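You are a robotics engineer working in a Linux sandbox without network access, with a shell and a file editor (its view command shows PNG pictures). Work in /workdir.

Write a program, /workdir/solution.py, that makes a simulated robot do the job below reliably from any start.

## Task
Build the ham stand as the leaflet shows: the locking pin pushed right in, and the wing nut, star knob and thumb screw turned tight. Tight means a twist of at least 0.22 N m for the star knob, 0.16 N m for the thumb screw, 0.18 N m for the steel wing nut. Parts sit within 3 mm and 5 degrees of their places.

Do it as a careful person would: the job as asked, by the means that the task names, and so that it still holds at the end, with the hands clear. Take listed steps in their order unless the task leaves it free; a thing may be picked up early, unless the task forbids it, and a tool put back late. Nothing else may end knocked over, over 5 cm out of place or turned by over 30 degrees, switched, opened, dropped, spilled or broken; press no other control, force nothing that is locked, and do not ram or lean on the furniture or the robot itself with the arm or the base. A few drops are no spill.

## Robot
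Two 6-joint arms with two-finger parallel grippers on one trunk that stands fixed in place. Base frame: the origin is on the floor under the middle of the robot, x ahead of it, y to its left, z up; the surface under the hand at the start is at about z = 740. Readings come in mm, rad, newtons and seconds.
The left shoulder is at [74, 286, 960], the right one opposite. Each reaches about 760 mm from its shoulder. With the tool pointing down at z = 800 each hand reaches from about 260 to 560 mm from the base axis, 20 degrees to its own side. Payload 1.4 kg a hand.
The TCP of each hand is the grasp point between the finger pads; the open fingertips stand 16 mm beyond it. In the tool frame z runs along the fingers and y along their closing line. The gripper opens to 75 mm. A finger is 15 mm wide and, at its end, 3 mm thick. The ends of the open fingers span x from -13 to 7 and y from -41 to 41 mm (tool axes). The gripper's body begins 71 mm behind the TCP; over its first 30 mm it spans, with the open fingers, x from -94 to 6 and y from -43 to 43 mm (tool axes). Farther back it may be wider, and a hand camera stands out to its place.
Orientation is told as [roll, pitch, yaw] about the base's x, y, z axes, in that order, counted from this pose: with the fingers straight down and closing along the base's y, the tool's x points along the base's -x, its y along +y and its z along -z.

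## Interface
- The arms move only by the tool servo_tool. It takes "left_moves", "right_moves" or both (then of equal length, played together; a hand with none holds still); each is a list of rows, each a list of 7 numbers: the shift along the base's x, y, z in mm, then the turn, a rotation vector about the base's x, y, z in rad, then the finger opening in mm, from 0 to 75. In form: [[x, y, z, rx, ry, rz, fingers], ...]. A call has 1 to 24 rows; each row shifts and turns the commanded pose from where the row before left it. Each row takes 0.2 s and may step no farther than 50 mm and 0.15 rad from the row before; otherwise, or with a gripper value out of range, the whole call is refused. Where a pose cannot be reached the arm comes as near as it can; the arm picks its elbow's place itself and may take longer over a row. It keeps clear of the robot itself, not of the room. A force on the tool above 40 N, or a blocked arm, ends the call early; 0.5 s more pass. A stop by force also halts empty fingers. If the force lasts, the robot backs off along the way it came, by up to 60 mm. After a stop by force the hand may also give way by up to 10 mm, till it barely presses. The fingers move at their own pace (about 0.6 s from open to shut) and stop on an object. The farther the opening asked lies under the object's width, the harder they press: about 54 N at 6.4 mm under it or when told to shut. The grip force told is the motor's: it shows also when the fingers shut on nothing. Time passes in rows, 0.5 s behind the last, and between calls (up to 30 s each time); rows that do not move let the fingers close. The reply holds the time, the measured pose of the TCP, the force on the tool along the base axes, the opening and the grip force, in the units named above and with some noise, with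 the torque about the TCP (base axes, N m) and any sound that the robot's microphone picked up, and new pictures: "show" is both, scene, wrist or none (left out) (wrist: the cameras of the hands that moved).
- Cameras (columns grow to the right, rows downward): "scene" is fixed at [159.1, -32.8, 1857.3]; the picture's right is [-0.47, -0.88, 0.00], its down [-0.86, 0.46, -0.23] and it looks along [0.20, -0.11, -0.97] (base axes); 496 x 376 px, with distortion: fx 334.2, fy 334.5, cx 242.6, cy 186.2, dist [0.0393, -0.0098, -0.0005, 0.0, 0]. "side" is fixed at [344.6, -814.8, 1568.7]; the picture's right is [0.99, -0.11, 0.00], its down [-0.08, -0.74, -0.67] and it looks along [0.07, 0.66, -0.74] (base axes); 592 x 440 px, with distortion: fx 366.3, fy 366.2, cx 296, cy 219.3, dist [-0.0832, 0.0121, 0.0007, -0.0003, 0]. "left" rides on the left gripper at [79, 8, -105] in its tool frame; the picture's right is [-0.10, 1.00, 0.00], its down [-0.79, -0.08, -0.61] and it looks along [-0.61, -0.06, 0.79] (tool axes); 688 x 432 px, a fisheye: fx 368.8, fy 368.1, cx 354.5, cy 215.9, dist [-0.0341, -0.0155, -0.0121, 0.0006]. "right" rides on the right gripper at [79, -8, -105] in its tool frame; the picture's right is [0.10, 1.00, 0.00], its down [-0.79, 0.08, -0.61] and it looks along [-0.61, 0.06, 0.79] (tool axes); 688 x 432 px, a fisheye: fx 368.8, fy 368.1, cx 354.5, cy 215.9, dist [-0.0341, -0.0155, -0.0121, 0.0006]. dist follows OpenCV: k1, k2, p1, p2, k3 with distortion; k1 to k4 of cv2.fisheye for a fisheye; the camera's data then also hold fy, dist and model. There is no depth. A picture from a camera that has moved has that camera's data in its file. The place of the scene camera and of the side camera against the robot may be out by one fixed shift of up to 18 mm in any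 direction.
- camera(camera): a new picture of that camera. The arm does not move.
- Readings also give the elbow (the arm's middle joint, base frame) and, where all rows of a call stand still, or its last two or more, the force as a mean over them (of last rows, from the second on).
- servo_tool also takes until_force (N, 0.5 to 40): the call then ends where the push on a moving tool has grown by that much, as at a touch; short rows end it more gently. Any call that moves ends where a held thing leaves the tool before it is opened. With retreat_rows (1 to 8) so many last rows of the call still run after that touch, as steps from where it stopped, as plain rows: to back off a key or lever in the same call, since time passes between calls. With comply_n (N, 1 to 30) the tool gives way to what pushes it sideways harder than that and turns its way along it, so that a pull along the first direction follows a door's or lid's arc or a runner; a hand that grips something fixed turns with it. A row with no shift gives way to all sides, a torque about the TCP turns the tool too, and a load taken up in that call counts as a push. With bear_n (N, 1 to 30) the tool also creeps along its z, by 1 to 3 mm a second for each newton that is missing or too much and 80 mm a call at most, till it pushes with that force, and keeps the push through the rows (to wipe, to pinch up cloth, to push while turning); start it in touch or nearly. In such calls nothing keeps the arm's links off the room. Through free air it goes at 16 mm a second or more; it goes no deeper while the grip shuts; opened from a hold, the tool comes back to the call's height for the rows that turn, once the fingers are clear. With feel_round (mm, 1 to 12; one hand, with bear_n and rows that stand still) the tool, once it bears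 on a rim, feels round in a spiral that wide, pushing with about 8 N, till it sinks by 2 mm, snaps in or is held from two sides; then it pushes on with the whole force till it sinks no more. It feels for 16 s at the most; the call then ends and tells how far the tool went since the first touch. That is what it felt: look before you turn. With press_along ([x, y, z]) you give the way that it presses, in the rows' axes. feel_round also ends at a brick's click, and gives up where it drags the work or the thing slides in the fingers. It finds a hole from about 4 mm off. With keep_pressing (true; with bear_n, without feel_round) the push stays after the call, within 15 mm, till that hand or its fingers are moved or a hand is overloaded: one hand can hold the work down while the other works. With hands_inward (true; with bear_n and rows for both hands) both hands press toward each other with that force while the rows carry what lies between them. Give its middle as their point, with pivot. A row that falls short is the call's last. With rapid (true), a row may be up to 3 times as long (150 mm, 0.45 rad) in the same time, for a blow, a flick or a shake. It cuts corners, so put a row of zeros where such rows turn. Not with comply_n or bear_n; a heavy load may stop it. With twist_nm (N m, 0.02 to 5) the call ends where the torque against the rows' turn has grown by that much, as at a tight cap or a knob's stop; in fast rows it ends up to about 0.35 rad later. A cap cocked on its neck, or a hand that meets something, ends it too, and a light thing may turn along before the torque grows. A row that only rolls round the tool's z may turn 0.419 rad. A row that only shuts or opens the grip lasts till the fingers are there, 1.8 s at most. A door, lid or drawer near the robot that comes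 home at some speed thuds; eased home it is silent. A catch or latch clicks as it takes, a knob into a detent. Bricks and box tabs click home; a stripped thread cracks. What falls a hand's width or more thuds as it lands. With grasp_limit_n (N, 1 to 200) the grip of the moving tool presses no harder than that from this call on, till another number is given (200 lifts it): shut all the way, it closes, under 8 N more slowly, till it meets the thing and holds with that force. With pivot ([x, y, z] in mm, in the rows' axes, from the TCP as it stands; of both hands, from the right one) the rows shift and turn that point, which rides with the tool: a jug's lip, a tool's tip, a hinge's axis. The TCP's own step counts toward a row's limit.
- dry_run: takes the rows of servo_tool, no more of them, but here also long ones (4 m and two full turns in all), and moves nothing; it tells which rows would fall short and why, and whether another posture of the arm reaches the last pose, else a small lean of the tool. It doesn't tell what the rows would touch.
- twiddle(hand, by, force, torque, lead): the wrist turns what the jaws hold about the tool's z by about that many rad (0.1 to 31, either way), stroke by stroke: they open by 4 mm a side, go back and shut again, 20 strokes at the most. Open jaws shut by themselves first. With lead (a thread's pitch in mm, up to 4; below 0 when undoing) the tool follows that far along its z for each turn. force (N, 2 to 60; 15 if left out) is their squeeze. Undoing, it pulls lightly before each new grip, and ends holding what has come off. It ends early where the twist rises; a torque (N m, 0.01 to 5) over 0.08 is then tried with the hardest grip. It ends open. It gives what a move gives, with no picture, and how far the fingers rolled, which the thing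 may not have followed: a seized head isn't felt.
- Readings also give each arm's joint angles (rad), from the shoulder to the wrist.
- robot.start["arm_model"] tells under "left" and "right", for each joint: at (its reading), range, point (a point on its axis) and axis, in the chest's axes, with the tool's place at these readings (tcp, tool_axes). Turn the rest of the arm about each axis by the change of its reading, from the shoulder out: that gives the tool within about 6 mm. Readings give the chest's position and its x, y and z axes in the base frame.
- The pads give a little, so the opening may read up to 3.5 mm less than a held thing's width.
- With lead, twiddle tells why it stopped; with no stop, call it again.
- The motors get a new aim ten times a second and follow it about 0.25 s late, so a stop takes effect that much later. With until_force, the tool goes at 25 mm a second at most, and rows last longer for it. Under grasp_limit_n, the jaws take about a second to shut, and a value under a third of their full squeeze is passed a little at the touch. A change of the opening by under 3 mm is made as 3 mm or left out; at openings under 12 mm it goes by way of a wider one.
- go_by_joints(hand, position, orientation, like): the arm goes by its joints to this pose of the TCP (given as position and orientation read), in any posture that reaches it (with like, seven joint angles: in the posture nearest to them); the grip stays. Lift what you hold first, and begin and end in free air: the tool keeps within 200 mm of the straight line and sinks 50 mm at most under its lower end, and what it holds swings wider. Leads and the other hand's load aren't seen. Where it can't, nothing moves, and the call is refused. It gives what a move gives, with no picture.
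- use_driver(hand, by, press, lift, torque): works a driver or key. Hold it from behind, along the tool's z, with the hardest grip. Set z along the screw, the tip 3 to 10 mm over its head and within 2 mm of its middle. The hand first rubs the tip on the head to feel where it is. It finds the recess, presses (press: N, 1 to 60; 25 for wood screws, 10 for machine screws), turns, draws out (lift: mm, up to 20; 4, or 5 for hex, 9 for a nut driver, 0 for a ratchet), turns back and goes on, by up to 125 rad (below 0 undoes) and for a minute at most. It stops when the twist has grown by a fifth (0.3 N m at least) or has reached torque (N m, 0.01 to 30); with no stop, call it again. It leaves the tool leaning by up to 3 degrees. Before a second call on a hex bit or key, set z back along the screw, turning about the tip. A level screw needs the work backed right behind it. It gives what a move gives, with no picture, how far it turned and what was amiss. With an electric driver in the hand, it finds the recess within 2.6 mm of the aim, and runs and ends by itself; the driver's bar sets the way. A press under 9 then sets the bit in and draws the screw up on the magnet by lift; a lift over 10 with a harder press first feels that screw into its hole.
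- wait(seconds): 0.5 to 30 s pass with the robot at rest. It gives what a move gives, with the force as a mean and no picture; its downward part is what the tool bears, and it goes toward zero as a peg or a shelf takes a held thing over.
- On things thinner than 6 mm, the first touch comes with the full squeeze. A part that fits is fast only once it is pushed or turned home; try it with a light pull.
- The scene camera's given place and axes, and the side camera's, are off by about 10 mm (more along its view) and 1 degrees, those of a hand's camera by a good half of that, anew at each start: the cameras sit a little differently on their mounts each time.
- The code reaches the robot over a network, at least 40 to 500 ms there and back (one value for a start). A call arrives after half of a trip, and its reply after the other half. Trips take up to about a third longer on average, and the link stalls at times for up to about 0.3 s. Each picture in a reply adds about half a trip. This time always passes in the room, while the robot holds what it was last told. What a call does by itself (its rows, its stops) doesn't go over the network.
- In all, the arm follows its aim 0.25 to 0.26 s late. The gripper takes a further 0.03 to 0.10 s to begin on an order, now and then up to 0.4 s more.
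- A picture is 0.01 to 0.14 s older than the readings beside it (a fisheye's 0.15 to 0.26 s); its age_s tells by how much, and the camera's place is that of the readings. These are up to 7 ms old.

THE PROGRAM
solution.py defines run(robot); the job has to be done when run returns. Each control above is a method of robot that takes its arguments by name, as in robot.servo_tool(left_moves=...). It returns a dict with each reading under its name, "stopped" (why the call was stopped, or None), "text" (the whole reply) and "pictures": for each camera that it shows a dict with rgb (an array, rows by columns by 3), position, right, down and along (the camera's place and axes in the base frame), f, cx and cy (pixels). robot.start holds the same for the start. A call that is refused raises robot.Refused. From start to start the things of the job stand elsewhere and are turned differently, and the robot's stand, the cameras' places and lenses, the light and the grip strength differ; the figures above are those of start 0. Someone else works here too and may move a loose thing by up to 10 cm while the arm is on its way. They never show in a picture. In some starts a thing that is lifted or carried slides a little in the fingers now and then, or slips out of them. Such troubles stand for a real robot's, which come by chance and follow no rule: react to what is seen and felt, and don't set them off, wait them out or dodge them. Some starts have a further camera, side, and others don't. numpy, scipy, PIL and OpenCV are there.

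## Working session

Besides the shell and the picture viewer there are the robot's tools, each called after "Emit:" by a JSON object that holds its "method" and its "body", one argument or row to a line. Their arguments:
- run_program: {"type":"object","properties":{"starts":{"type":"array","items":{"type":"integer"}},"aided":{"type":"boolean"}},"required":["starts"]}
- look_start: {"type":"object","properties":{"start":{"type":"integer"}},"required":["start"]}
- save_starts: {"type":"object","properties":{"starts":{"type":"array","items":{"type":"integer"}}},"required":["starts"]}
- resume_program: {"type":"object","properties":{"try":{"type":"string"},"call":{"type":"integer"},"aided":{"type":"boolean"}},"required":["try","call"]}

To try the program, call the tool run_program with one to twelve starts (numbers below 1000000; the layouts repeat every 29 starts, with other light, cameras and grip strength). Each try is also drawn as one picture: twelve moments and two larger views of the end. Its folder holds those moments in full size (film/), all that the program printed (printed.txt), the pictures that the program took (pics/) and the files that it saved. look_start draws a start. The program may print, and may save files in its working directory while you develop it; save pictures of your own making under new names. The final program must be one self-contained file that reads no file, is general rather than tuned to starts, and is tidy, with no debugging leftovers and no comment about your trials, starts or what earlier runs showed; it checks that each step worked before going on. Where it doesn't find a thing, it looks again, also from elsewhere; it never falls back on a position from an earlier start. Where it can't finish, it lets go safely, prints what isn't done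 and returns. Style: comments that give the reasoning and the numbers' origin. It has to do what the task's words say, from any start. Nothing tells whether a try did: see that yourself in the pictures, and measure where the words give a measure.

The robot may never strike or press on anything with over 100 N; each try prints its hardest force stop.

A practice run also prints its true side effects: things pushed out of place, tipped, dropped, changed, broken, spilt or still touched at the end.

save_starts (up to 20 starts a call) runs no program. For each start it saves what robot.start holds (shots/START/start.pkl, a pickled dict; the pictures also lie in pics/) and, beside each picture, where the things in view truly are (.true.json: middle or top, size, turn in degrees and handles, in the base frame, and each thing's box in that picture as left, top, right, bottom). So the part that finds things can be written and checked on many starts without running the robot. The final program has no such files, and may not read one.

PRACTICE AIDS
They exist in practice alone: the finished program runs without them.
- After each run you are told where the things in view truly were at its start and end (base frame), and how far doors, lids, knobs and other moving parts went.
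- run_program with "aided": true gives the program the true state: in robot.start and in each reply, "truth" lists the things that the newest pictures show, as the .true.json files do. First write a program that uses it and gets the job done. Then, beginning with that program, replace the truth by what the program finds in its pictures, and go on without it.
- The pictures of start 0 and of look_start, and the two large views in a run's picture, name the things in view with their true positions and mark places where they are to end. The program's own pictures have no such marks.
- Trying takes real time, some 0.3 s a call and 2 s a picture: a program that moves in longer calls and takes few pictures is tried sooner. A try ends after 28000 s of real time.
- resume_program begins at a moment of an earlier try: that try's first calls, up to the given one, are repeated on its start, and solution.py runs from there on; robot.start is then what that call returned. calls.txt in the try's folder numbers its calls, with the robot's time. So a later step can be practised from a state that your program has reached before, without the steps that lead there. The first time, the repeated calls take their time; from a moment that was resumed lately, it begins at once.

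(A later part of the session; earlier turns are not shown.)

```bash
cd /workdir; sed -n 1,250p src/g_search.py
```

```text
# ------------------------------------------------------------------ finding things

def ramp(values, low, high):
    return ((values - low) / (high - low)).clip(0, 1)


class Shot:
    """A picture with the state of the arm that took it, kept for searching."""

    def __init__(self, arm, view):
        self.arm, self.view, self.state = arm, view, (arm.motors, arm.slack)
        hand = inv(arm.camera.local)
        self.screens = [(arm.model, hand, 1.5), (PALM, hand, 1.5)]
        self.clear = ~(self.cover(*self.screens[0][:2]) | self.cover(*self.screens[1][:2]))
        self.camera = arm.camera.pose

    @contextlib.contextmanager
    def revisit(self):
        """Thinks of the arm as it stood for this picture."""
        arm = self.arm
        now, (arm.motors, arm.slack) = (arm.motors, arm.slack), self.state
        arm.shake()
        yield
        arm.motors, arm.slack = now
        arm.shake()

    def cover(self, model, seen):
        """The pixels that a model covers, with a rim of 3 px."""
        mask = np.zeros(self.view.rgb.shape[:2], np.uint8)
        for solid in model.solids:
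            ends = solid.points[[edge[:2] for edge in solid.edges]]
            points = apply(seen, np.linspace(ends[:, 0], ends[:, 1], 9).reshape(-1, 3))
            points = points[points[:, 2] > 5]
            if len(points):
                cv2.fillConvexPoly(mask, cv2.convexHull(self.view.project(points).astype(np.int32)), 1)
        return cv2.dilate(mask, np.ones((7, 7), np.uint8)) > 0

    def at(self, image, points):
        """Values of an image at a grid of points of the room, and whether each is in view."""
        pixels = self.view.project(apply(inv(self.camera), points))
        return sample(image, pixels), self.view.inside(pixels) & (sample(self.clear.astype(np.uint8), pixels) > 0)

    def colours(self, green):
        """How wooden, steely and dark each pixel is against the table's green.

        Red over green exceeds the table's by 0.15 on steel and 0.45 on wood;
        green over blue by 0.4 on wood; the knob is a third as bright.
        """
        light, red, yellow = np.moveaxis(self.view.channels - green, 2, 0)
        wood = ramp(red, 0.15, 0.3) * ramp(yellow, 0.05, 0.2)
        dark = ramp(-light, 0.6, 0.95) * (1 - wood)
        return {"wood": wood, "dark": dark, "steel": ramp(red, 0.04, 0.11) * (1 - wood) * (1 - dark)}


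def level_grid(low, high, cell, height):
    x, y = np.meshgrid(np.arange(low[0], high[0], cell), np.arange(low[1], high[1], cell), indexing="ij")
    return np.dstack([x, y, np.full(x.shape, height)])


class Finder:
    """Searches the table for things by colour and shape, and confirms them by their edges."""

    # Inward swing, reach, pitch and inward turn of the hand for a round of pictures. Together
    # they show each spot of the table at least twice; 1000 mm up the hand passes over everything.
    ROUND = [(60, 300, 0, -70), (45, 250, 10, -35), (25, 380, 10, 10), (-15, 350, 10, 105),
             (0, 300, 10, -20), (-15, 350, 0, -70)]

    def __init__(self, bench):
        self.bench, self.green = bench, {}

    def station(self, arm, swing, reach, pitch, turn, height=1000):
        yaw = -arm.side * swing * DEG
        place = (60 + reach * np.cos(yaw), 300 * arm.side + reach * np.sin(yaw), height)
        return arm.solve(tool_pose(place, yaw, pitch * DEG) @ yawed(arm.side * turn * DEG))[0]

    def park(self, arm):
        goal = self.station(arm, -22, 220, 10, 0, 1020)
        if abs(arm.joints - goal).max() > 0.1:
            self.bench.travel(arm, goal)

    def round(self):
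        shots = []
        for arm in self.bench.arms:
            self.park(self.bench.other(arm))
            for station in self.ROUND:
                with contextlib.suppress(Trouble):
                    self.bench.travel(arm, self.station(arm, *station), 0, 15)  # shut fingers hide the least
                    shots.append(Shot(arm, arm.look()))
        return shots

    def calibrate(self):
        """Finds the board and learns the arms' errors from it; gives the pictures."""
        bench, shots = self.bench, self.round()
        self.find_table(shots)
        self.find_board(shots)
        for arm in bench.arms[::-1]:
            self.park(bench.other(arm))
            for _ in range(5):
                with contextlib.suppress(Trouble):
                    bench.travel(arm, self.telling_view(arm))
                    view = arm.look()
                    bench.observe(arm, view, bench.things[BOARD])
                    shots.append(Shot(arm, view))
        for shot in shots:
            with shot.revisit():
                shot.camera = shot.arm.camera.pose
        self.find_table(shots)
        return shots

    def survey(self, shots):
        self.find_leaflet(shots)
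        for kind in (HOLDER, ARM, POST, PIN, RING, REST, KNOB, NUT, SCREW):
            if not self.find(kind, shots) and kind is POST:  # it is too tall to go lower without knowing where
                raise Trouble("the upright is not found")
        self.bench.floor = FLOOR

    def find_table(self, shots):
        """The table's colour in each camera, and where that colour ends."""
        grid = level_grid((100, -900), (1100, 900), 8, TABLE)
        votes = np.zeros(grid.shape[:2])
        for arm in self.bench.arms:
            seen = [(shot, *shot.at(shot.view.channels, grid)) for shot in shots if shot.arm is arm]
            # Nothing else there has so little red in it as the table.
            middle = (abs(grid[..., :2] - (450, 0)) < (250, 450)).all(axis=-1)
            colours = np.vstack([values[ok & middle] for _, values, ok in seen])
            self.green[arm] = np.median(colours[colours[:, 1] < np.percentile(colours[:, 1], 60)], axis=0)
            for shot, values, ok in seen:
                votes += ok * np.where(abs(values - self.green[arm])[..., 1:].max(axis=-1) < 0.07, 1, -1)
        # Narrow bits of green elsewhere are worn away; the 16 mm that this takes off the top are given back, less 6.
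        patches = cv2.connectedComponents(cv2.erode((votes > 0).astype(np.uint8), np.ones((5, 5), np.uint8)))[1]
        sizes = np.bincount(patches[patches > 0])  # board and leaflet may cut the green in two
        cells = grid[sizes[patches] > 0.1 * sizes.max()]
        middle, size, angle = cv2.minAreaRect(np.float32(cells[:, :2]))
        corners = cv2.boxPoints((middle, (size[0] + 20, size[1] + 20), angle))
        self.bench.top = Solid([(*corner, z) for corner in corners for z in (0, 2000)])

    def find_leaflet(self, shots):
        """It stands on a patch of table that no picture shows, facing the robot; green shows before and beside it."""
        grid, board = level_grid((100, -900), (1100, 900), 8, TABLE), self.bench.things[BOARD]
        free = np.zeros(grid.shape[:2])
        for shot in shots:
            values, ok = shot.at(shot.view.channels, grid)
            free = np.maximum(free, ok & (abs(values - self.green[shot.arm])[..., 1:].max(axis=-1) < 0.07))
        free[BOARD.model.distance(apply(inv(board.pose), grid + 10 * Z)) < 8] = 0.5
        found = []
        for yaw in np.arange(-135, -45, 2) * DEG:
            x, y, _ = np.moveaxis(apply(yawed(-yaw), level_grid((-320, -320), (321, 321), 8, 0)), -1, 0)
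            inside = (abs(x) < 206) & (y > 4) & (y < 190)
            before, beside = (abs(x) < 210) & (abs(y + 12) < 10), (abs(abs(x) - 225) < 12) & (abs(y - 40) < 50)
            scores = cv2.filter2D(free, -1, sum(sign * part / part.sum() for sign, part in ((-2, inside), (1, before), (1, beside))))
            found.append((scores.max(), yawed(yaw, grid.reshape(-1, 3)[scores.argmax()])))
        score, where = max(found, key=lambda entry: entry[0])
        if score > 1:  # of 2
            # Its edges place it within 8 mm. As it is only kept clear of, it is taken to stand that much nearer.
            where = self.weigh(LEAFLET, where, shots, [10, 10, 1.5, 0.005, 0.005, 0.06])[1]
            self.bench.add(LEAFLET).lay(where @ pose(-8 * Y), 8, 0.03)

    def find_board(self, shots):
        bench = self.bench
        guess = self.candidates(BOARD, self.paint(BOARD, shots))[0][1]
        shots = sorted(shots, key=lambda shot: -self.share(shot, BOARD, guess))
        # Before they are calibrated, the cameras are up to 20 mm and some degrees off.
        ends = [self.weigh(BOARD, guess @ turn, shots, [10, 10, 8, 0.03, 0.03, 0.04]) for turn in BOARD.alike]
        board = bench.add(BOARD)
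        bench.table.blur([15, 15, 0, 0, 0, 0.04], guess)
        board.lay(max(ends, key=lambda end: end[0])[1], 0.1, 0.0005)
        count = 0
        for shot in shots:
            if self.share(shot, BOARD, board.pose) > 0.3:
                with shot.revisit():
                    count += bench.observe(shot.arm, shot.view, board, 0.5, shot.screens)
        if count < 3:
            raise Trouble("the board is not found")

    def telling_view(self, arm):
        """Link angles that show the board and at which the arm's pose is least sure."""
        bench, board = self.bench, self.bench.things[BOARD]
        joints = bench.rng.uniform([-0.4, -0.8, 0.7, -0.6, 0.6, -1.8], [1.1, 1.0, 2.4, 1.4, 2.5, 1.8], (3000, 6))
        tools = forward(arm.side, joints)[0]
        seen = apply(inv(tools @ arm.camera.local), board.middle[None])[:, 0]
        # The middle of the picture's free half lies 16 degrees above its centre.
        good = (unit(seen) @ (0, -0.28, 0.96) > 0.95) & (seen[:, 2] < 480) & (tools[:, 0, 3] < 520)
        joints = joints[good & (arm.solve(tools)[1] > 0.08)][:60]
        joints = joints[bench.clearance(arm, joints, arm.opening) > 20]
        if not len(joints):
            raise Trouble("no view of the board")
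        doubts = []
        for angles in joints:
            slopes = arm.features(angles, np.sign(arm.joints - angles))[:, :-6]
            doubt = slopes @ bench.belief.covariance[arm.slot, arm.slot][:-6, :-6] @ slopes.T
            lever = np.diag([1, 1, 1, 150, 150, 150]) @ jacobian(arm.side, angles)
            doubts.append(np.trace(lever @ doubt @ lever.T))
        return joints[np.argmax(doubts)]

    def viewpoints(self, arm, points, used=(), rise=55 * DEG, ignore=(), others=(None,)):
        """(cost, link angles) of the best place for a camera to see some points from, if there is one.

        It is near, about rise above level, far in angle from the camera places already used,
        and clear of the other arm at each of some link angles and openings.
        """
        bench, rng, count, middle = self.bench, self.bench.rng, 9000, np.mean(points, axis=0)
        high, around = rng.normal(rise, 0.3, count).clip(0.1, 1.5), rng.uniform(0, 2 * np.pi, count)
        ways = np.column_stack([np.cos(high) * np.cos(around), np.cos(high) * np.sin(around), np.sin(high)])
        least = 130 + 1.2 * np.linalg.norm(points - middle, axis=1).max()
        distance = least + rng.exponential(60, count)
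        right = unit(np.cross(ways, rng.normal(size=(count, 3))))
        cameras = np.tile(np.eye(4), (count, 1, 1))
        # The part of the picture that the fingers leave free lies 17 degrees above its centre.
        cameras[:, :3, :3] = np.stack([right, np.cross(right, ways), -ways], axis=-1) @ rot(-17 * DEG * X)
        cameras[:, :3, 3] = middle + ways * distance[:, None]
        joints, reach = arm.solve(cameras @ inv(arm.camera.local))
        costs = (distance - least) / 60 + 2 * abs(high - rise) + 0.05 / reach.clip(0.01) + 0.3 * abs(joints - arm.joints).max(axis=1)
        for place in used:
            costs += 4 * (ways @ unit(place - middle)).clip(0) ** 4
        order = [k for k in np.argsort(costs) if reach[k] > 0.08]
        other = bench.other(arm)
        screens = [(thing.model, thing.pose) for thing in bench.things.values() if thing not in ignore]
        screens.append((hand_body(round(other.opening)), other.pose))
        links, best = LINK_SHARES @ forward(other.side, other.joints)[1], (np.inf, None)
        while order and costs[order[0]] < best[0]:
            free, order = np.array(order[:200]), order[200:]
            for posture in others:
                free = free[bench.clearance(arm, joints[free], 0, others=posture) > 22] if len(free) else free
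            for k in free[costs[free] < best[0]]:
                eye = cameras[k, :3, 3]
                hidden = np.any([model.hides(apply(inv(where), eye), apply(inv(where), points)) for model, where in screens], axis=0)
                behind = (cdist(np.linspace(eye, middle, 12), links) < LINK_RADII).any()
                best = min(best, (costs[k] + 8 * max(hidden.mean(), behind), joints[k]), key=lambda entry: entry[0])
        return best

    def close_looks(self, points, count, ignore=(), rise=50 * DEG, before=()):
        """Pictures of some points from near by, each from another side than those before."""
        bench, shots = self.bench, []
        for _ in range(count + 2):
            used = [shot.camera[:3, 3] for shot in (*before, *shots)]
            options = [(*self.viewpoints(arm, points, used, rise, ignore), arm) for arm in bench.arms if not arm.held]
            _, joints, arm = min(options, key=lambda option: option[0])
            with contextlib.suppress(Trouble):
                if joints is not None:
                    self.park(bench.other(arm))
                    bench.travel(arm, joints, 0)
                    view = arm.look()
                    bench.scan(arm, view, ())
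                    shots.append(Shot(arm, view))
            if len(shots) == count:
                break
        return shots
```

```bash
cd /workdir; sed -n 251,460p src/g_search.py
```

```text
    def locate(self, thing):
        """Makes sure of where a loose thing lies: it looks where the thing was, then round there, then all over the table."""
        was, wrong, floor = thing.middle, [], self.bench.floor
        if not thing.lost and self.confirm(thing):
            return
        for near in [was[2] > TABLE, False] * 2:  # a thing that has never been seen has no place to look at
            # Till the thing is found the hands keep above its full height.
            for arm in self.bench.arms:
                self.park(arm)
            self.bench.floor = max(floor, TABLE + min(2 * thing.model.radius, 190))
            try:
                shots = self.close_looks(was + box(both(80), both(80), (0,)), 3, (thing,), 65 * DEG) if near else self.round()
            finally:
                self.bench.floor = floor
            for _ in range(2):
                if self.find(thing.kind, shots, was[:2] + [[-220], [220]] if near else None, wrong):
                    if self.confirm(thing):
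                        return
                    wrong.append(thing.middle)
        raise Trouble(f"the {thing.kind.name} is not found")

    def confirm(self, thing):
        """Close looks tell whether a thing is about where it is believed to be, and how it lies there."""
        kind = thing.kind
        shots = self.close_looks(apply(thing.pose, kind.skin), 2, (thing,))
        reach = kind.model.radius + 20
        if not self.find(kind, shots, thing.middle[:2] + [[-reach], [reach]], believed=[thing.pose]):
            return False
        if kind is POST:  # its cross hole shows only from low down
            foot = kind.skin[kind.skin[:, 2] < 40]
            shots += self.close_looks(apply(thing.pose, foot), 1, (thing,), 20 * DEG)
        evidence, count = np.zeros(len(kind.alike)), 0
        for shot in shots:
            with shot.revisit():
                count += self.bench.observe(shot.arm, shot.view, thing)
                evidence += [self.bench.fit(shot.arm, shot.view, thing, turn=turn).evidence for turn in kind.alike]
        note('confirm', kind.name, count, len(shots), evidence.round(1))
        if evidence.argmax():
            thing.lay(thing.pose @ kind.alike[evidence.argmax()], 2, 2 / kind.model.radius)
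        return count >= min(len(shots), 2)

    def share(self, shot, kind, where):
        return shot.at(shot.view.channels, apply(where, kind.skin)[None])[1].mean()

    def best_shots(self, kind, where, shots, count=3):
        middle = apply(where, kind.model.middle)
        return sorted(shots, key=lambda shot: -self.share(shot, kind, where) / norm(shot.camera[:3, 3] - middle))[:count]

    def paint(self, kind, shots):
        """For each picture, where it has a thing's colour, and where that counts: what a known thing explains says nothing."""
        images = {}
        for shot in shots:
            colours = shot.colours(self.green[shot.arm])
            known = np.zeros(shot.clear.shape, np.float32)
            for other in self.bench.others(kind):
                covered = shot.cover(other.model, inv(shot.camera) @ other.pose)
                known = np.maximum(known, covered * (colours["wood"] if other.kind.colour == "wood" else 1))
            images[shot] = np.dstack([colours[kind.colour], 1 - known]).astype(np.float32)
        return images

    def read(self, shot, image, grid):
        """A painted picture's colour at some points, and how far it counts: not where they are seen against floor or wall."""
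        (values, ok), eye = shot.at(image, grid), shot.camera[:3, 3]
        behind = eye + (grid - eye) * (TABLE - eye[2]) / (grid[..., 2:] - eye[2]).clip(max=-1)
        return values[..., 0], values[..., 1] * (ok & (self.bench.top.distance(behind) < 0))

    def candidates(self, kind, images, area=None):
        """Poses at which the thing's colour fills its cross-sections and ends at their rims, best first."""
        bounds = np.percentile(self.bench.top.points[:, :2], (0, 100), axis=0)
        low, high = bounds if area is None else np.clip(area, *bounds)
        cell = float(np.clip(kind.model.radius / 18, 2.5, 8))
        pad = int((kind.model.radius + 30) / cell)
        yaws = np.linspace(0, 2 * np.pi, int(np.clip(kind.model.radius / 2, 24, 72)), endpoint=False)
        rng, found = np.random.default_rng(0), []
        for rest in kind.rests + kind.perches:
            rest = shifted(rest, -apply(rest, kind.model.middle) * (1, 1, 0))
            levels = []
            for height in np.percentile(apply(rest, kind.skin)[:, 2], [15, 50, 85]) - 1:
                grid, total, weight = level_grid(low, high, cell, height), 0.02, 0.3
                for shot, image in images.items():
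                    colour, trust = self.read(shot, image, grid)
                    trust *= 300 ** 2 / ((grid - shot.camera[:3, 3]) ** 2).sum(axis=-1)
                    total, weight = total + trust * colour, weight + trust
                local = level_grid((-pad * cell,) * 2, (pad * cell,) * 2, cell, height)
                inside = kind.model.gap(apply(inv(rest), local)) < 1.5
                away = cv2.distanceTransform((~inside).astype(np.uint8), cv2.DIST_L2, 3) * cell
                rim = (away > cell) & (away < 8 + 2 * cell)
                levels.append((np.pad((total / weight) ** 1.5, 2 * pad, constant_values=0.2).astype(np.float32),
                               [rng.permutation(local[part])[:70] for part in (inside, rim)]))
            # Only spots with much of the colour about them are worth all the turns.
            size = 2 * int(0.4 * kind.model.radius / cell) + 3
            dense = cv2.blur(sum(level for level, _ in levels), (size, size))[2 * pad:-2 * pad, 2 * pad:-2 * pad]
            dense -= 0.7 * cv2.blur(dense, (3 * size, 3 * size))
            i, j = np.unravel_index(np.argsort(-dense, axis=None)[:2500], dense.shape)
            scores = np.zeros((len(yaws), len(i)))
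            for score, yaw in zip(scores, yaws):
                for level, parts in levels:
                    for sign, points in zip((1, -1), parts):
                        steps = np.round(apply(yawed(yaw), points)[:, :2] / cell).astype(int) + 2 * pad
                        cells = (i * level.shape[1] + j)[:, None] + steps @ (level.shape[1], 1)
                        score += sign * level.ravel()[cells].mean(axis=1) / len(levels)
            for _ in range(5):
                k, n = np.unravel_index(scores.argmax(), scores.shape)
                found.append((scores[k, n], yawed(yaws[k], grid[i[n], j[n]] * (1, 1, 0)) @ rest))
                near = np.hypot(i - i[n], j - j[n]) * cell < 0.3 * kind.model.radius + 8
                scores[np.outer(self.twins(kind, rest, yaws, yaws[k]) | kind.small, near)] = -1
        return sorted(found, key=lambda entry: -entry[0])

    def overlaps(self, kind, poses, shot, image, cell, reach):
        """How well the outlines of some poses cover the thing's colour in a picture (0 to 1), for each shift on the table.

        Gives also the share of each pose that the picture shows.
        """
        eye, middle, points = shot.camera[:3, 3], apply(poses[0], kind.model.middle), apply(poses, kind.cloud)
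        shown = np.ones(points.shape[:2], bool)
        for other in self.bench.others(kind):
            back = inv(other.pose)
            shown[shown] = ~other.model.hides(apply(back, eye), apply(back, points[shown]))
        # Outline and colour are both cast onto the level through the thing's middle.
        flat = eye + (points - eye) * (middle[2] - eye[2]) / (points[..., 2:] - eye[2]).clip(max=-20)
        cells = ((flat - middle)[..., :2] / cell).round().astype(int).clip(-60, 60)
        half = abs(cells).max() + 6
        size = (half + reach + 0.5) * cell
        colour, trust = self.read(shot, image, level_grid(middle[:2] - size + cell / 2, middle[:2] + size, cell, middle[2]))
        # Steel differs from the table only where it mirrors the room above, and not the table itself.
        rays, normals = unit(points - eye), kind.normals @ np.swapaxes(poses[:, :3, :3], 1, 2)
        facing = (rays * normals).sum(axis=-1)
        bright = (facing < 0) & (rays[..., 2] > 2 * facing * normals[..., 2]) | (kind.colour != "steel")

        def draw(some):
            masks = np.zeros((len(poses), 2 * half + 1, 2 * half + 1), np.float32)
            masks[(np.nonzero(some)[0], *(cells[some] + half).T)] = 1
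            return np.array([cv2.morphologyEx(mask, cv2.MORPH_CLOSE, np.ones((3, 3))) for mask in masks])
        masks, halos = draw(shown & bright), np.array([cv2.dilate(mask, np.ones((13, 13))) - mask for mask in draw(shown)])
        common, own, stray = (np.tensordot(shapes, sliding_window_view(layer, shapes.shape[1:]), ((1, 2), (2, 3)))
                              for shapes, layer in ((masks, trust * colour), (masks, trust), (halos, trust * colour)))
        return common / (own + stray + 5), shown.mean(axis=1) * own[:, reach, reach] / (masks.sum(axis=(1, 2)) + 1)

    def silhouettes(self, kind, guess, images):
        """Poses near a guess whose outlines match the pictures, best first."""
        cell, found = kind.model.radius / 14, []
        reach, slip = int(6 + 8 / cell), 2 * round(4 / cell) + 1  # the cameras' places disagree by up to 4 mm
        yaws, shots = np.arange(0, 360, 10) * DEG, self.best_shots(kind, guess, images, 4)
        for rest in kind.rests + kind.perches:
            rest = shifted(rest, -apply(rest, kind.model.middle) * (1, 1, 0))
            poses = np.array([yawed(yaw, apply(guess, kind.model.middle) * (1, 1, 0)) @ rest for yaw in yaws])
            total, weight = 0, 0.2
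            for shot in shots:
                maps, shares = self.overlaps(kind, poses, shot, images[shot], cell, reach)
                maps = 0.9 * maximum_filter(maps, (1, slip, slip)) + 0.1 * maps
                total, weight = total + maps * shares[:, None, None], weight + shares[:, None, None]
            scores = total / weight
            for _ in range(2):
                k, i, j = np.unravel_index(scores.argmax(), scores.shape)
                found.append((scores[k, i, j], shifted(poses[k], cell * np.array([i - reach, j - reach, 0]))))
                scores[self.twins(kind, rest, yaws, yaws[k])] = 0
        least = max(0.3, 0.75 * max(score for score, _ in found))
        return [(score, where) for score, where in found if score > least]

    def twins(self, kind, rest, yaws, yaw):
        """Which turns of a thing on the table are much the same as this one."""
        twins = [yawed(yaw) @ rest @ turn @ inv(rest) for turn in kind.same]
        return np.any([abs(wrap(yaws - heading(twin[:3, 0]))) < 0.7 for twin in twins if twin[2, 2] > 0.9], axis=0)

    def vacant(self, kind, where):
        """Whether a pose leaves the known things their room."""
        skin = apply(where, kind.skin)
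        return all((other.model.gap(apply(inv(other.pose), skin)) < -3).mean() < 0.1 for other in self.bench.others(kind))

    def weigh(self, kind, where, shots, sigma=None):
        """Fits a guess in the three best pictures; gives the evidence and the mean of the fitted poses."""
        middle = apply(where, kind.model.middle)
        size = max(kind.model.radius / 70, 1)
        root = adjoint(inv(where) @ pose(middle)) * (sigma or [3 * size, 3 * size, 1.5, 0.012, 0.012, 0.12 / size])
        fits = []
        for shot in self.best_shots(kind, where, shots):
            back = inv(shot.camera)
            screens = shot.screens + [(other.model, back @ other.pose, -0.3) for other in self.bench.others(kind)]
            fits.append(Fit(shot.view, kind.model, back @ where, root @ root.T, screens))
        weights = np.array([max(fit.evidence, 0) + 1e-3 for fit in fits])
        moved = where @ from_twist(weights @ [fit.twist for fit in fits] / weights.sum())
        turn = rotvec(moved[:3, :3] @ where[:3, :3].T)[2]
        where = shifted(turned(where, middle, turn * Z), (apply(moved, kind.model.middle) - middle) * (1, 1, 0))
        return sum(fit.evidence for fit in fits) / max(sum(fit.count for fit in fits), 10), where

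    def find(self, kind, shots, area=None, wrong=(), believed=()):
        """Looks for a thing in some pictures, except at places known to be wrong, and if it is there believes so."""
        if not shots:
            return False
        images, tried = self.paint(kind, shots), list(wrong)
        # Colour and edges together score 0.7 or more on a small thing and under 0.4 elsewhere; on a big one over 0.3 and under 0.15.
        best, answer, self.log = 0.45 if kind.small else 0.2, None, []
        candidates = self.candidates(kind, images, area)
        for score, guess in [(max(candidates[0][0], 0.05), where) for where in believed] + candidates[:12 if kind.small else None]:
            place = apply(guess, kind.model.middle)
            if score < 0.05 or any(norm((place - other)[:2]) < 12 for other in tried) or (kind.small and best > 0.65):
                continue
            if kind.small:  # cross-sections tell where it is, but not how it lies
                tried.append(place)
                guesses = self.silhouettes(kind, guess, images)
            else:
                guesses = [(score, guess)] * bool(score > 0.5 * candidates[0][0])
            for (score, guess), turn in itertools.product(guesses, kind.alike):
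                evidence, where = self.weigh(kind, guess @ turn, shots)
                self.log.append((kind, score, evidence, where))
                if evidence + score > best and self.vacant(kind, where):
                    best, answer = evidence + score, where
        if answer is not None:
            self.bench.add(kind).lay(answer, 3, min(4 / kind.model.radius, 0.15))
        return answer is not None
```

```bash
cd /workdir; cat src/h_plans.py src/i_hands.py
```

```text
# ------------------------------------------------------------------ choosing grasps

BACK = pose((0, 0, -40))  # the open hand comes and goes along its fingers, from this far
LIFT = 45 * Z             # enough to draw the ring and the screw out of the holder


class Grasp:
    """The tool's pose in a part's frame, the width that it holds and how far it opens to take it."""

    def __init__(self, tool, width, depth, play, skew=0.0, cost=0.0):
        self.tool, self.width, self.depth, self.skew, self.cost = tool, width, depth, skew, cost
        self.opening = min(round(width + play + 45 * skew), OPEN)

    def holds(self, opening):
        """Whether shut fingers stand this far apart on the part. Their pads give a little."""
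        return max(self.width - 5, 0.4) < opening < self.width + 2.5 + 30 * self.skew

    def room(self, other):
        """The gap that this hand keeps as it comes, shuts, opens and goes, while another holds the same part."""
        wide, shut = hand_balls(self.opening), hand_balls(round(self.width))
        balls = np.vstack([wide, wide + (0, 0, -8, 0), wide + (0, 0, -20, 0), shut, (wide + shut) / 2])
        return (hand_body(round(other.width)).gap(apply(inv(other.tool) @ self.tool, balls[:, :3])) - balls[:, 3]).min()


@functools.lru_cache(maxsize=None)
def grasps(kind, skew=0.0):
    """All ways to hold a part. Skewed ones only serve to fetch a part that lies badly."""
    out = []
    for middle, axis, width, *tips in kind.pinches:
        across = unit(np.cross(axis, np.cross(X if abs(axis[2]) > 0.7 else Z, axis)))
        turns = [rot(skew * rot(axis * angle * DEG) @ across) for angle in range(0, 360, 45)]
        # The pads grip near their tips: the part lies 5 to 12 mm beyond the TCP.
        depths = [(5, 16, 0), (9, 16, 0.15), (10 if tips else 12, 16 if width > 10 else 8, 0.6)]
        for turn, (depth, play, cost), sign, angle in itertools.product(
                turns if skew else turns[:1], depths, (1, -1), np.arange(0, 360, 7.5)):
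            along = rot(axis * angle * DEG) @ across
            axes = turn @ np.column_stack([np.cross(sign * axis, along), sign * axis, along])
            grasp = Grasp(pose(middle - depth * axes[:, 2], axes), width, depth, play, skew,
                          cost + norm(middle - kind.model.middle) / 50 + 4 * skew + 0.5 * len(tips))
            x, _, z = apply(inv(grasp.tool), np.reshape(tips, (-1, 3))).T
            if (np.min([16 - z, 7 - x, x - np.interp(-z, -FINGER_Z, FINGER_BACK)], axis=0) < 0.7).any():
                continue
            wide = hand_balls(grasp.opening)
            balls = np.vstack([wide, wide + (0, 0, -20, 0), wide if skew else hand_balls(round(width + 4))])
            if (kind.model.gap(apply(grasp.tool, balls[:, :3])) - balls[:, 3]).min() > 0:
                out.append(grasp)
    return out


@functools.lru_cache(maxsize=None)
def pokes():
    """All ways to set the shut fingertips on the end of the pin's head. The straighter, the stiffer the arm."""
    out = []
    for axes in Rotation.random(3000, 0).as_matrix():
        tool = pose((0, -25.7, 0) - axes @ (2, 0, 16), axes)
        points = apply(tool, hand_balls(0)[:, :3])
        beyond = points[(abs(points[:, [0, 2]]) < 11).all(axis=1), 1].max() + 25.7
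        if axes[2, 2] < 0 and beyond < 6:
            out.append(Grasp(shifted(tool, -beyond * Y), 0, 16, 0, cost=2 * (1 - axes[1, 2])))
    return out


def over_table(holds, where):
    """Which of some grasps keep the open hand over the table while the part is at a pose."""
    return np.array([hand_heights(where @ grasp.tool, grasp.opening).min() > FLOOR + 0.9 for grasp in holds])


class Planner:
    """Weighs grasps by how well the arms reach them and how free the hand stays."""

    def __init__(self, bench):
        self.bench, self.rng, self.tried = bench, bench.rng, []

    def wear(self, thing, arm, holds):
        """A grasp that has been tried before, and its neighbours, cost more, so that a new attempt differs."""
        tools, costs = np.array([grasp.tool for grasp in holds]), np.zeros(len(holds))
        for old in (grasp.tool for what, hand, grasp in self.tried if (what, hand) == (thing, arm)):
            costs += np.exp(-(((tools - old)[:, :3] * (2, 2, 2, 0.07)) ** 2).sum(axis=(1, 2)))
        return costs + [grasp.cost for grasp in holds]

    def costs(self, arm, thing, tools, openings, shift, give=0):
        """The cost of holding a thing at each tool pose, of moving it by shift and of coming or leaving empty.

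        openings has two columns: the fingers open, and shut on the thing. The hand may brush other things by give mm.
        """
        joints, room = arm.solve(np.array([tools, tools @ BACK, shifted(tools, shift)]))
        room = room.min(axis=0)
        gaps, ignore = np.where(room > 0.04, np.inf, 0), (thing, self.bench.other(arm))
        for stage, share, shut in ((1, 0, 0), (1, 1, 0), (2, 1, 1), (2, 0, 1), (1, 0.3, 0), (1, 0.6, 0)):
            for opening in np.unique(openings[:, shut]):
                index = np.flatnonzero((openings[:, shut] == opening) & (gaps > 0.9))
                if len(index):
                    angles = (1 - share) * joints[0, index] + share * joints[stage, index]
                    gaps[index] = np.minimum(gaps[index], self.bench.clearance(arm, angles, opening, ignore) + give)
        return np.where(gaps > 0.9, 0.1 / room.clip(0.04) + 1.5 / gaps.clip(0.9), np.inf)

    def table(self, arm, thing, holds, poses, shift, allowed=True, give=0):
        """Costs for each pose of the thing (rows) and each of some grasps (columns)."""
        tools, openings = np.array([grasp.tool for grasp in holds]), np.array([(grasp.opening, grasp.width) for grasp in holds])
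        out = np.full((len(poses), len(holds)), np.inf)
        rows, columns = np.nonzero(np.broadcast_to(allowed, out.shape))
        for first in range(0, len(rows), 3000):
            i, j = rows[first:first + 3000], columns[first:first + 3000]
            out[i, j] = self.costs(arm, thing, np.array(poses)[i] @ tools[j], openings[j], shift, give)
        return out

    def spots(self, thing, ways, arm, tool, count):
        """Free places on the near half of the table for some ways of lying, in random order, out of so many tried.

        They are in an arm's reach with the tool at its pose on the thing. A small thing needs room for the hand that comes for it.
        """
        bench, kind = self.bench, thing.kind
        ways = np.array([shifted(way, -apply(way, kind.model.middle) * (1, 1, 0)) for way in ways])
        poses = np.tile(np.eye(4), (count, 1, 1))
        poses[:, :3, :3] = about_axis(Z, self.rng.uniform(0, 2 * np.pi, count))
        poses[:, :2, 3] = self.rng.uniform((200, -480), (500, 450), (count, 2))
        poses = poses @ ways[self.rng.integers(len(ways), size=count)]
        poses = poses[arm.solve(poses @ tool)[1] > 0.04]
        others = [(other.model, inv(other.pose)) for other in bench.things.values() if other is not thing]
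        for where, room in zip(poses, np.linspace(50 if kind.small else 25, 25, len(poses))):
            skin = apply(where, kind.skin)
            if bench.top.distance(skin).max() < -40 and all(model.distance(apply(back, skin)).min() > room for model, back in others):
                yield where

    def pickings(self, thing):
        """Grasps with the least skew that gets hold of a thing where it lies, and each able arm's costs of them."""
        for give, skew in itertools.product((0, 2.5), np.array([0, 12, 24, 36]) * DEG):
            holds = grasps(thing.kind, skew) if skew else grasps(thing.kind)
            costs = {arm: self.table(arm, thing, holds, [thing.pose], LIFT, give=give)[0] + 4 * give for arm in self.bench.arms}
            costs = {arm: row + self.wear(thing, arm, holds) for arm, row in costs.items() if row.min() < np.inf}
            if costs:
                break
        return holds, costs

    def draw(self, costs, spread=0.7):
        """A random index, the likelier the cheaper."""
        return np.argmin(costs - spread * self.rng.gumbel(size=costs.shape))

    def meeting(self, thing, giver, given, taken):
        """The cost and the thing's pose of a hand-over between two grasps."""
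        bench, taker = self.bench, self.bench.other(giver)
        poses = np.tile(np.eye(4), (400, 1, 1))
        poses[:, :3, :3] = Rotation.random(400, self.rng).as_matrix()
        poses[:, :3, 3] = self.rng.uniform((300, -120, 860), (500, 120, 1050), (400, 3))
        ends = [(giver, given), (taker, taken)]
        room = np.min([arm.solve(poses @ grasp.tool @ back)[1] for arm, grasp in ends for back in (np.eye(4), BACK)], axis=0)
        for k in np.argsort(-room)[:4]:
            if room[k] > 0.15:
                joints = {arm: arm.solve(poses[k] @ grasp.tool @ np.array([np.eye(4), BACK]))[0] for arm, grasp in ends}
                others = {bench.other(arm): (joints[arm][0], grasp.width) for arm, grasp in ends}
                if all(bench.clearance(arm, joints[arm], grasp.opening, (thing, bench.other(arm)), (thing.kind, inv(grasp.tool))).min() > 25
                       and bench.clearance(arm, joints[arm], grasp.opening, (thing,), others=others[arm]).min() > 5
                       for arm, grasp in ends):
                    return 0.2 / room[k], poses[k]
        return np.inf, None

    def by_hand(self, thing, arm, starts, ends):
        """A random leg that ends in the other hand: (cost, arm, its grasp, the thing's pose, the other hand's grasp)."""
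        holds = grasps(thing.kind)
        for _ in range(30 if ends.min() < np.inf else 0):
            i, j = self.draw(starts), self.draw(ends)
            if holds[i].room(holds[j]) > 6 and holds[j].room(holds[i]) > 6:
                cost, where = self.meeting(thing, arm, holds[i], holds[j])
                return 3.5 + (starts[i] + cost + ends[j]) / 2, arm, holds[i], where, holds[j]
        return (np.inf,)

    def by_table(self, thing, arm, firsts, starts, ends, stand, tool):
        """A random leg that ends on the table, where the thing stands in a given way and a given grip of it is in reach."""
        for spot in itertools.islice(self.spots(thing, [stand], arm, tool, 2000), 1):
            total = starts + self.table(arm, thing, firsts, [spot], LIFT, starts < np.inf, 1)[0]
            if total.min() < np.inf:
                rest = min((costs + self.table(hand, thing, grasps(thing.kind), [thing.kind.settled(spot)], LIFT, costs < np.inf)[0]).min()
                           for hand, costs in ends.items())
                # If no grip leads on from there, the part is at least brought within good reach.
                rest = min(rest, 22 + norm(spot[:2, 3] - (330, 0)) / 100)
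                return 3 + (total.min() + rest) / 2, arm, firsts[total.argmin()], spot, None
        return (np.inf,)

    def choose(self, thing, ends):
        """The next leg toward a goal, where ends holds each arm's cost of each grasp there.

        Gives the hand and the grasp to take the thing with, the pose to bring it to
        if that grasp does not do for the goal, and the other hand's grasp if it takes over there.
        """
        kind, holds, (firsts, starts) = thing.kind, grasps(thing.kind), self.pickings(thing)
        ends = {arm: costs + self.wear(thing, arm, holds) for arm, costs in ends.items()}
        least, legs, skew = min(costs.min() for costs in ends.values()), [(np.inf,)], firsts[0].skew
        ends = {arm: costs - least for arm, costs in ends.items()}
        for arm in () if skew else starts:
            total = starts[arm] + ends[arm] - self.wear(thing, arm, holds)
            legs.append((total.min(), arm, holds[total.argmin()], None, None))
        # The more grasps lead on from a way of lying, the likelier it is that one of them will be in reach.
        shares = np.exp(-np.minimum(*ends.values()))
        hopes = [-np.log(np.mean(shares * over_table(holds, kind.settled(stand))) + 1e-6) for stand in kind.stands]
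        again, puts = (np.array([hope + 20 * ~over_table(some, stand) for hope, stand in zip(hopes, kind.stands)]) for some in (holds, firsts))
        onward = {arm: np.minimum(costs, 3 + again.min(axis=0)) for arm, costs in ends.items()}
        if skew:  # such a grip is too loose to turn the part over
            puts += [[20 * (stand[2, :3] @ thing.pose[2, :3] < 0.9)] for stand in kind.stands]
        for count in range(150):
            # A second grip costs 3; the longer the search, the less it asks.
            if min(leg[0] for leg in legs) < 3.5 + count / 15:
                break
            for arm, costs in starts.items():
                way, index = divmod(self.draw(costs + puts, 0.7 + count / 40), len(firsts))
                legs.append(self.by_table(thing, arm, firsts, costs, onward, kind.stands[way], firsts[index].tool))
                if not skew:
                    legs.append(self.by_hand(thing, arm, costs, ends[self.bench.other(arm)]))
        best = min(legs, key=lambda leg: leg[0])
        if best[0] == np.inf:
            raise Trouble(f"no hand can take the {thing.kind.name}")
        note('leg', thing.kind.name, round(best[0], 1), best[1].name, 'w', best[2].width, 'skew', round(best[2].skew, 2), 'direct' if best[3] is None else 'handover' if best[4] else 'spot', *([] if best[3] is None or best[4] else best[3][2, :3].round(1)))
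        return best[1:]


# ------------------------------------------------------------------ taking and putting

class Hands:
    """Takes, carries and sets down parts, looking before each step."""

    def __init__(self, finder):
        self.finder, self.bench = finder, finder.bench
        self.planner = Planner(self.bench)

    def go(self, arm, tool, opening=None):
        joints, room = arm.solve(tool)
        if room < 0.01:
            raise Trouble(f"the {arm.name} arm does not reach")
        self.bench.travel(arm, joints, opening)

    def watch(self, arm, *things):
        """Looks at what the hand holds and at some more things; tells whether these were in their places."""
        view = arm.look()
        if arm.held:
            self.check_grip(arm, view)
        return self.bench.scan(arm, view, things)

    def check_grip(self, arm, view):
        """A held part may have slid or swung between the pads."""
        arm.held.nudge(0.2)
        self.bench.observe(arm, view, arm.held, wary=True)

    def raised(self, tool, opening):
        """A tool pose, raised till the hand is 5 mm over the table."""
        return shifted(tool, Z * max(TABLE + 5 - hand_heights(tool, opening).min(), 0))

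    def reach_in(self, arm, goal, within, point):
        """Brings the open hand to a pose. If a finger lands on something, it lifts off, lines up and comes again."""
        # A fingertip that drags on the table sticks, so the last few mm lead straight down.
        # Where a part lies so low that they are to be near the table, they feel for it.
        gap = hand_heights(goal, round(arm.opening))[:32].min() - TABLE
        high = self.raised(goal, round(arm.opening))
        low = shifted(goal, -Z * (gap + 2.5) * (gap < 1.5))
        for _ in range(3):
            arm.settle(high, within, point)
            short = apart(arm.pose, high)[0]
            if short < 4.5:
                return arm.follow(arm.line(low, 1.5), free=False) if apart(high, low)[0] > 1 else None
            arm.follow(arm.line(arm.pose @ pose(-8 * Z), 2), free=False)
            arm.settle(high @ pose(-(short + 6) * Z), 1.5, point)
        raise Trouble(f"something is in the way of the {arm.name} hand")

    def close_on(self, arm, thing, grasp, looks=2):
        """Comes in by two stages, with a look before so many of them. The first also shows the joints' friction on this way."""
        other = self.bench.other(arm)
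        if not other.held:
            self.finder.park(other)
        self.planner.tried.append((thing, arm, grasp))
        self.go(arm, thing.pose @ grasp.tool @ BACK, grasp.opening)
        for stage in range(2):
            seen = stage >= looks or self.watch(arm, thing)
            if other.held is thing:
                self.watch(other)
            # A small part may show badly, but on its host or in the other hand it is where they are.
            if not seen and (thing.parent is self.bench.table or (thing.parent.unseen and (arm.unseen or not other.held))):
                raise Trouble(f"the {thing.kind.name} is not where it was")
            goal = thing.pose @ grasp.tool
            if stage:
                self.reach_in(arm, goal, 1 if looks > 1 else 1.3, grasp.depth * Z)
            else:
                arm.settle(self.raised(goal @ pose(-16 * Z), grasp.opening), 2 if looks > 1 else 4)
        arm.clasp(0)
        arm.grip = grasp
        if not grasp.holds(arm.opening):
            raise Trouble(f"the grip on the {thing.kind.name} is {arm.opening} mm wide")

    def take(self, arm, thing, grasp):
        self.close_on(arm, thing, grasp)
        # The pads centre the part and square it to themselves.
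        sigma = np.array([1, 0.3, 1, 0.02, 0.04, 0.02]) + grasp.skew * np.array([3, 3, 3, 0.5, 0.5, 0.5])
        thing.put(arm, arm.pose @ inv(grasp.tool), sigma, arm.pose @ pose(grasp.depth * Z))
        arm.held = thing
        arm.friction.blur(8)
        giver = self.bench.other(arm)
        if giver.held is thing:
            arm.relax()
            self.let_go(giver)
            self.finder.park(giver)
        else:
            arm.follow(arm.line(shifted(arm.pose, LIFT), 6))
        self.watch(arm)

    def let_go(self, arm):
        """Opens the hand at ease and draws it back."""
        arm.held = None
        arm.relax()
        arm.clasp(arm.grip.opening)
        self.bench.back_off(arm)

    def set_down(self, arm, spot):
        thing, table = arm.held, self.bench.table
        local = inv(table.pose) @ spot

        def tool(height):
            return shifted(table.pose @ local, height * Z) @ inv(thing.local)
        self.go(arm, tool(LIFT[2]))
        self.watch(arm)
        arm.settle(tool(8), 1.5)
        arm.follow(arm.line(tool(-3), 2), free=False)
        thing.lay(thing.kind.settled(table.pose @ local), 3, 4 / thing.model.radius)
        self.let_go(arm)

    def put_away(self, arm):
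        """Lays what a hand holds on any free spot: as it lies safely, or else as the grip allows."""
        thing = arm.held
        anyhow = [on_table(thing.model, pose(turn=turn)) for turn in Rotation.random(200, self.bench.rng).as_matrix()]
        for ways in (thing.kind.stands, anyhow):
            spots = self.planner.spots(thing, ways, arm, inv(thing.local), 40000)
            spots = np.array(list(itertools.islice(spots, 500))).reshape(-1, 4, 4)
            openings = np.tile((arm.grip.opening, arm.opening), (len(spots), 1))
            costs = self.planner.costs(arm, thing, spots @ inv(thing.local), openings, LIFT, 3)
            if (costs < np.inf).any():
                self.set_down(arm, spots[costs.argmin()])
                return thing.lose() if ways is anyhow else None
        raise Trouble(f"there is no place to put down the {thing.kind.name}")

    def bring_near(self, thing):
        """Lays a thing where it is easy to take."""
        self.finder.locate(thing)
        holds, costs = self.planner.pickings(thing)
        if costs:
            arm = min(costs, key=lambda arm: costs[arm].min())
            self.take(arm, thing, holds[costs[arm].argmin()])
            self.put_away(arm)

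    def fetch(self, thing, ends):
        """Gets a thing into a hand with a grasp that does for its goal; gives that hand."""
        for _ in range(5):
            arm, grasp, where, taken = self.planner.choose(thing, ends)
            self.take(arm, thing, grasp)
            if where is None:
                return arm
            if taken:
                self.go(arm, where @ inv(thing.local))
                self.watch(arm)
                self.take(self.bench.other(arm), thing, taken)
                return self.bench.other(arm)
            self.set_down(arm, where)
            self.finder.locate(thing)
        raise Trouble(f"the {thing.kind.name} does not get into a good grip")
```

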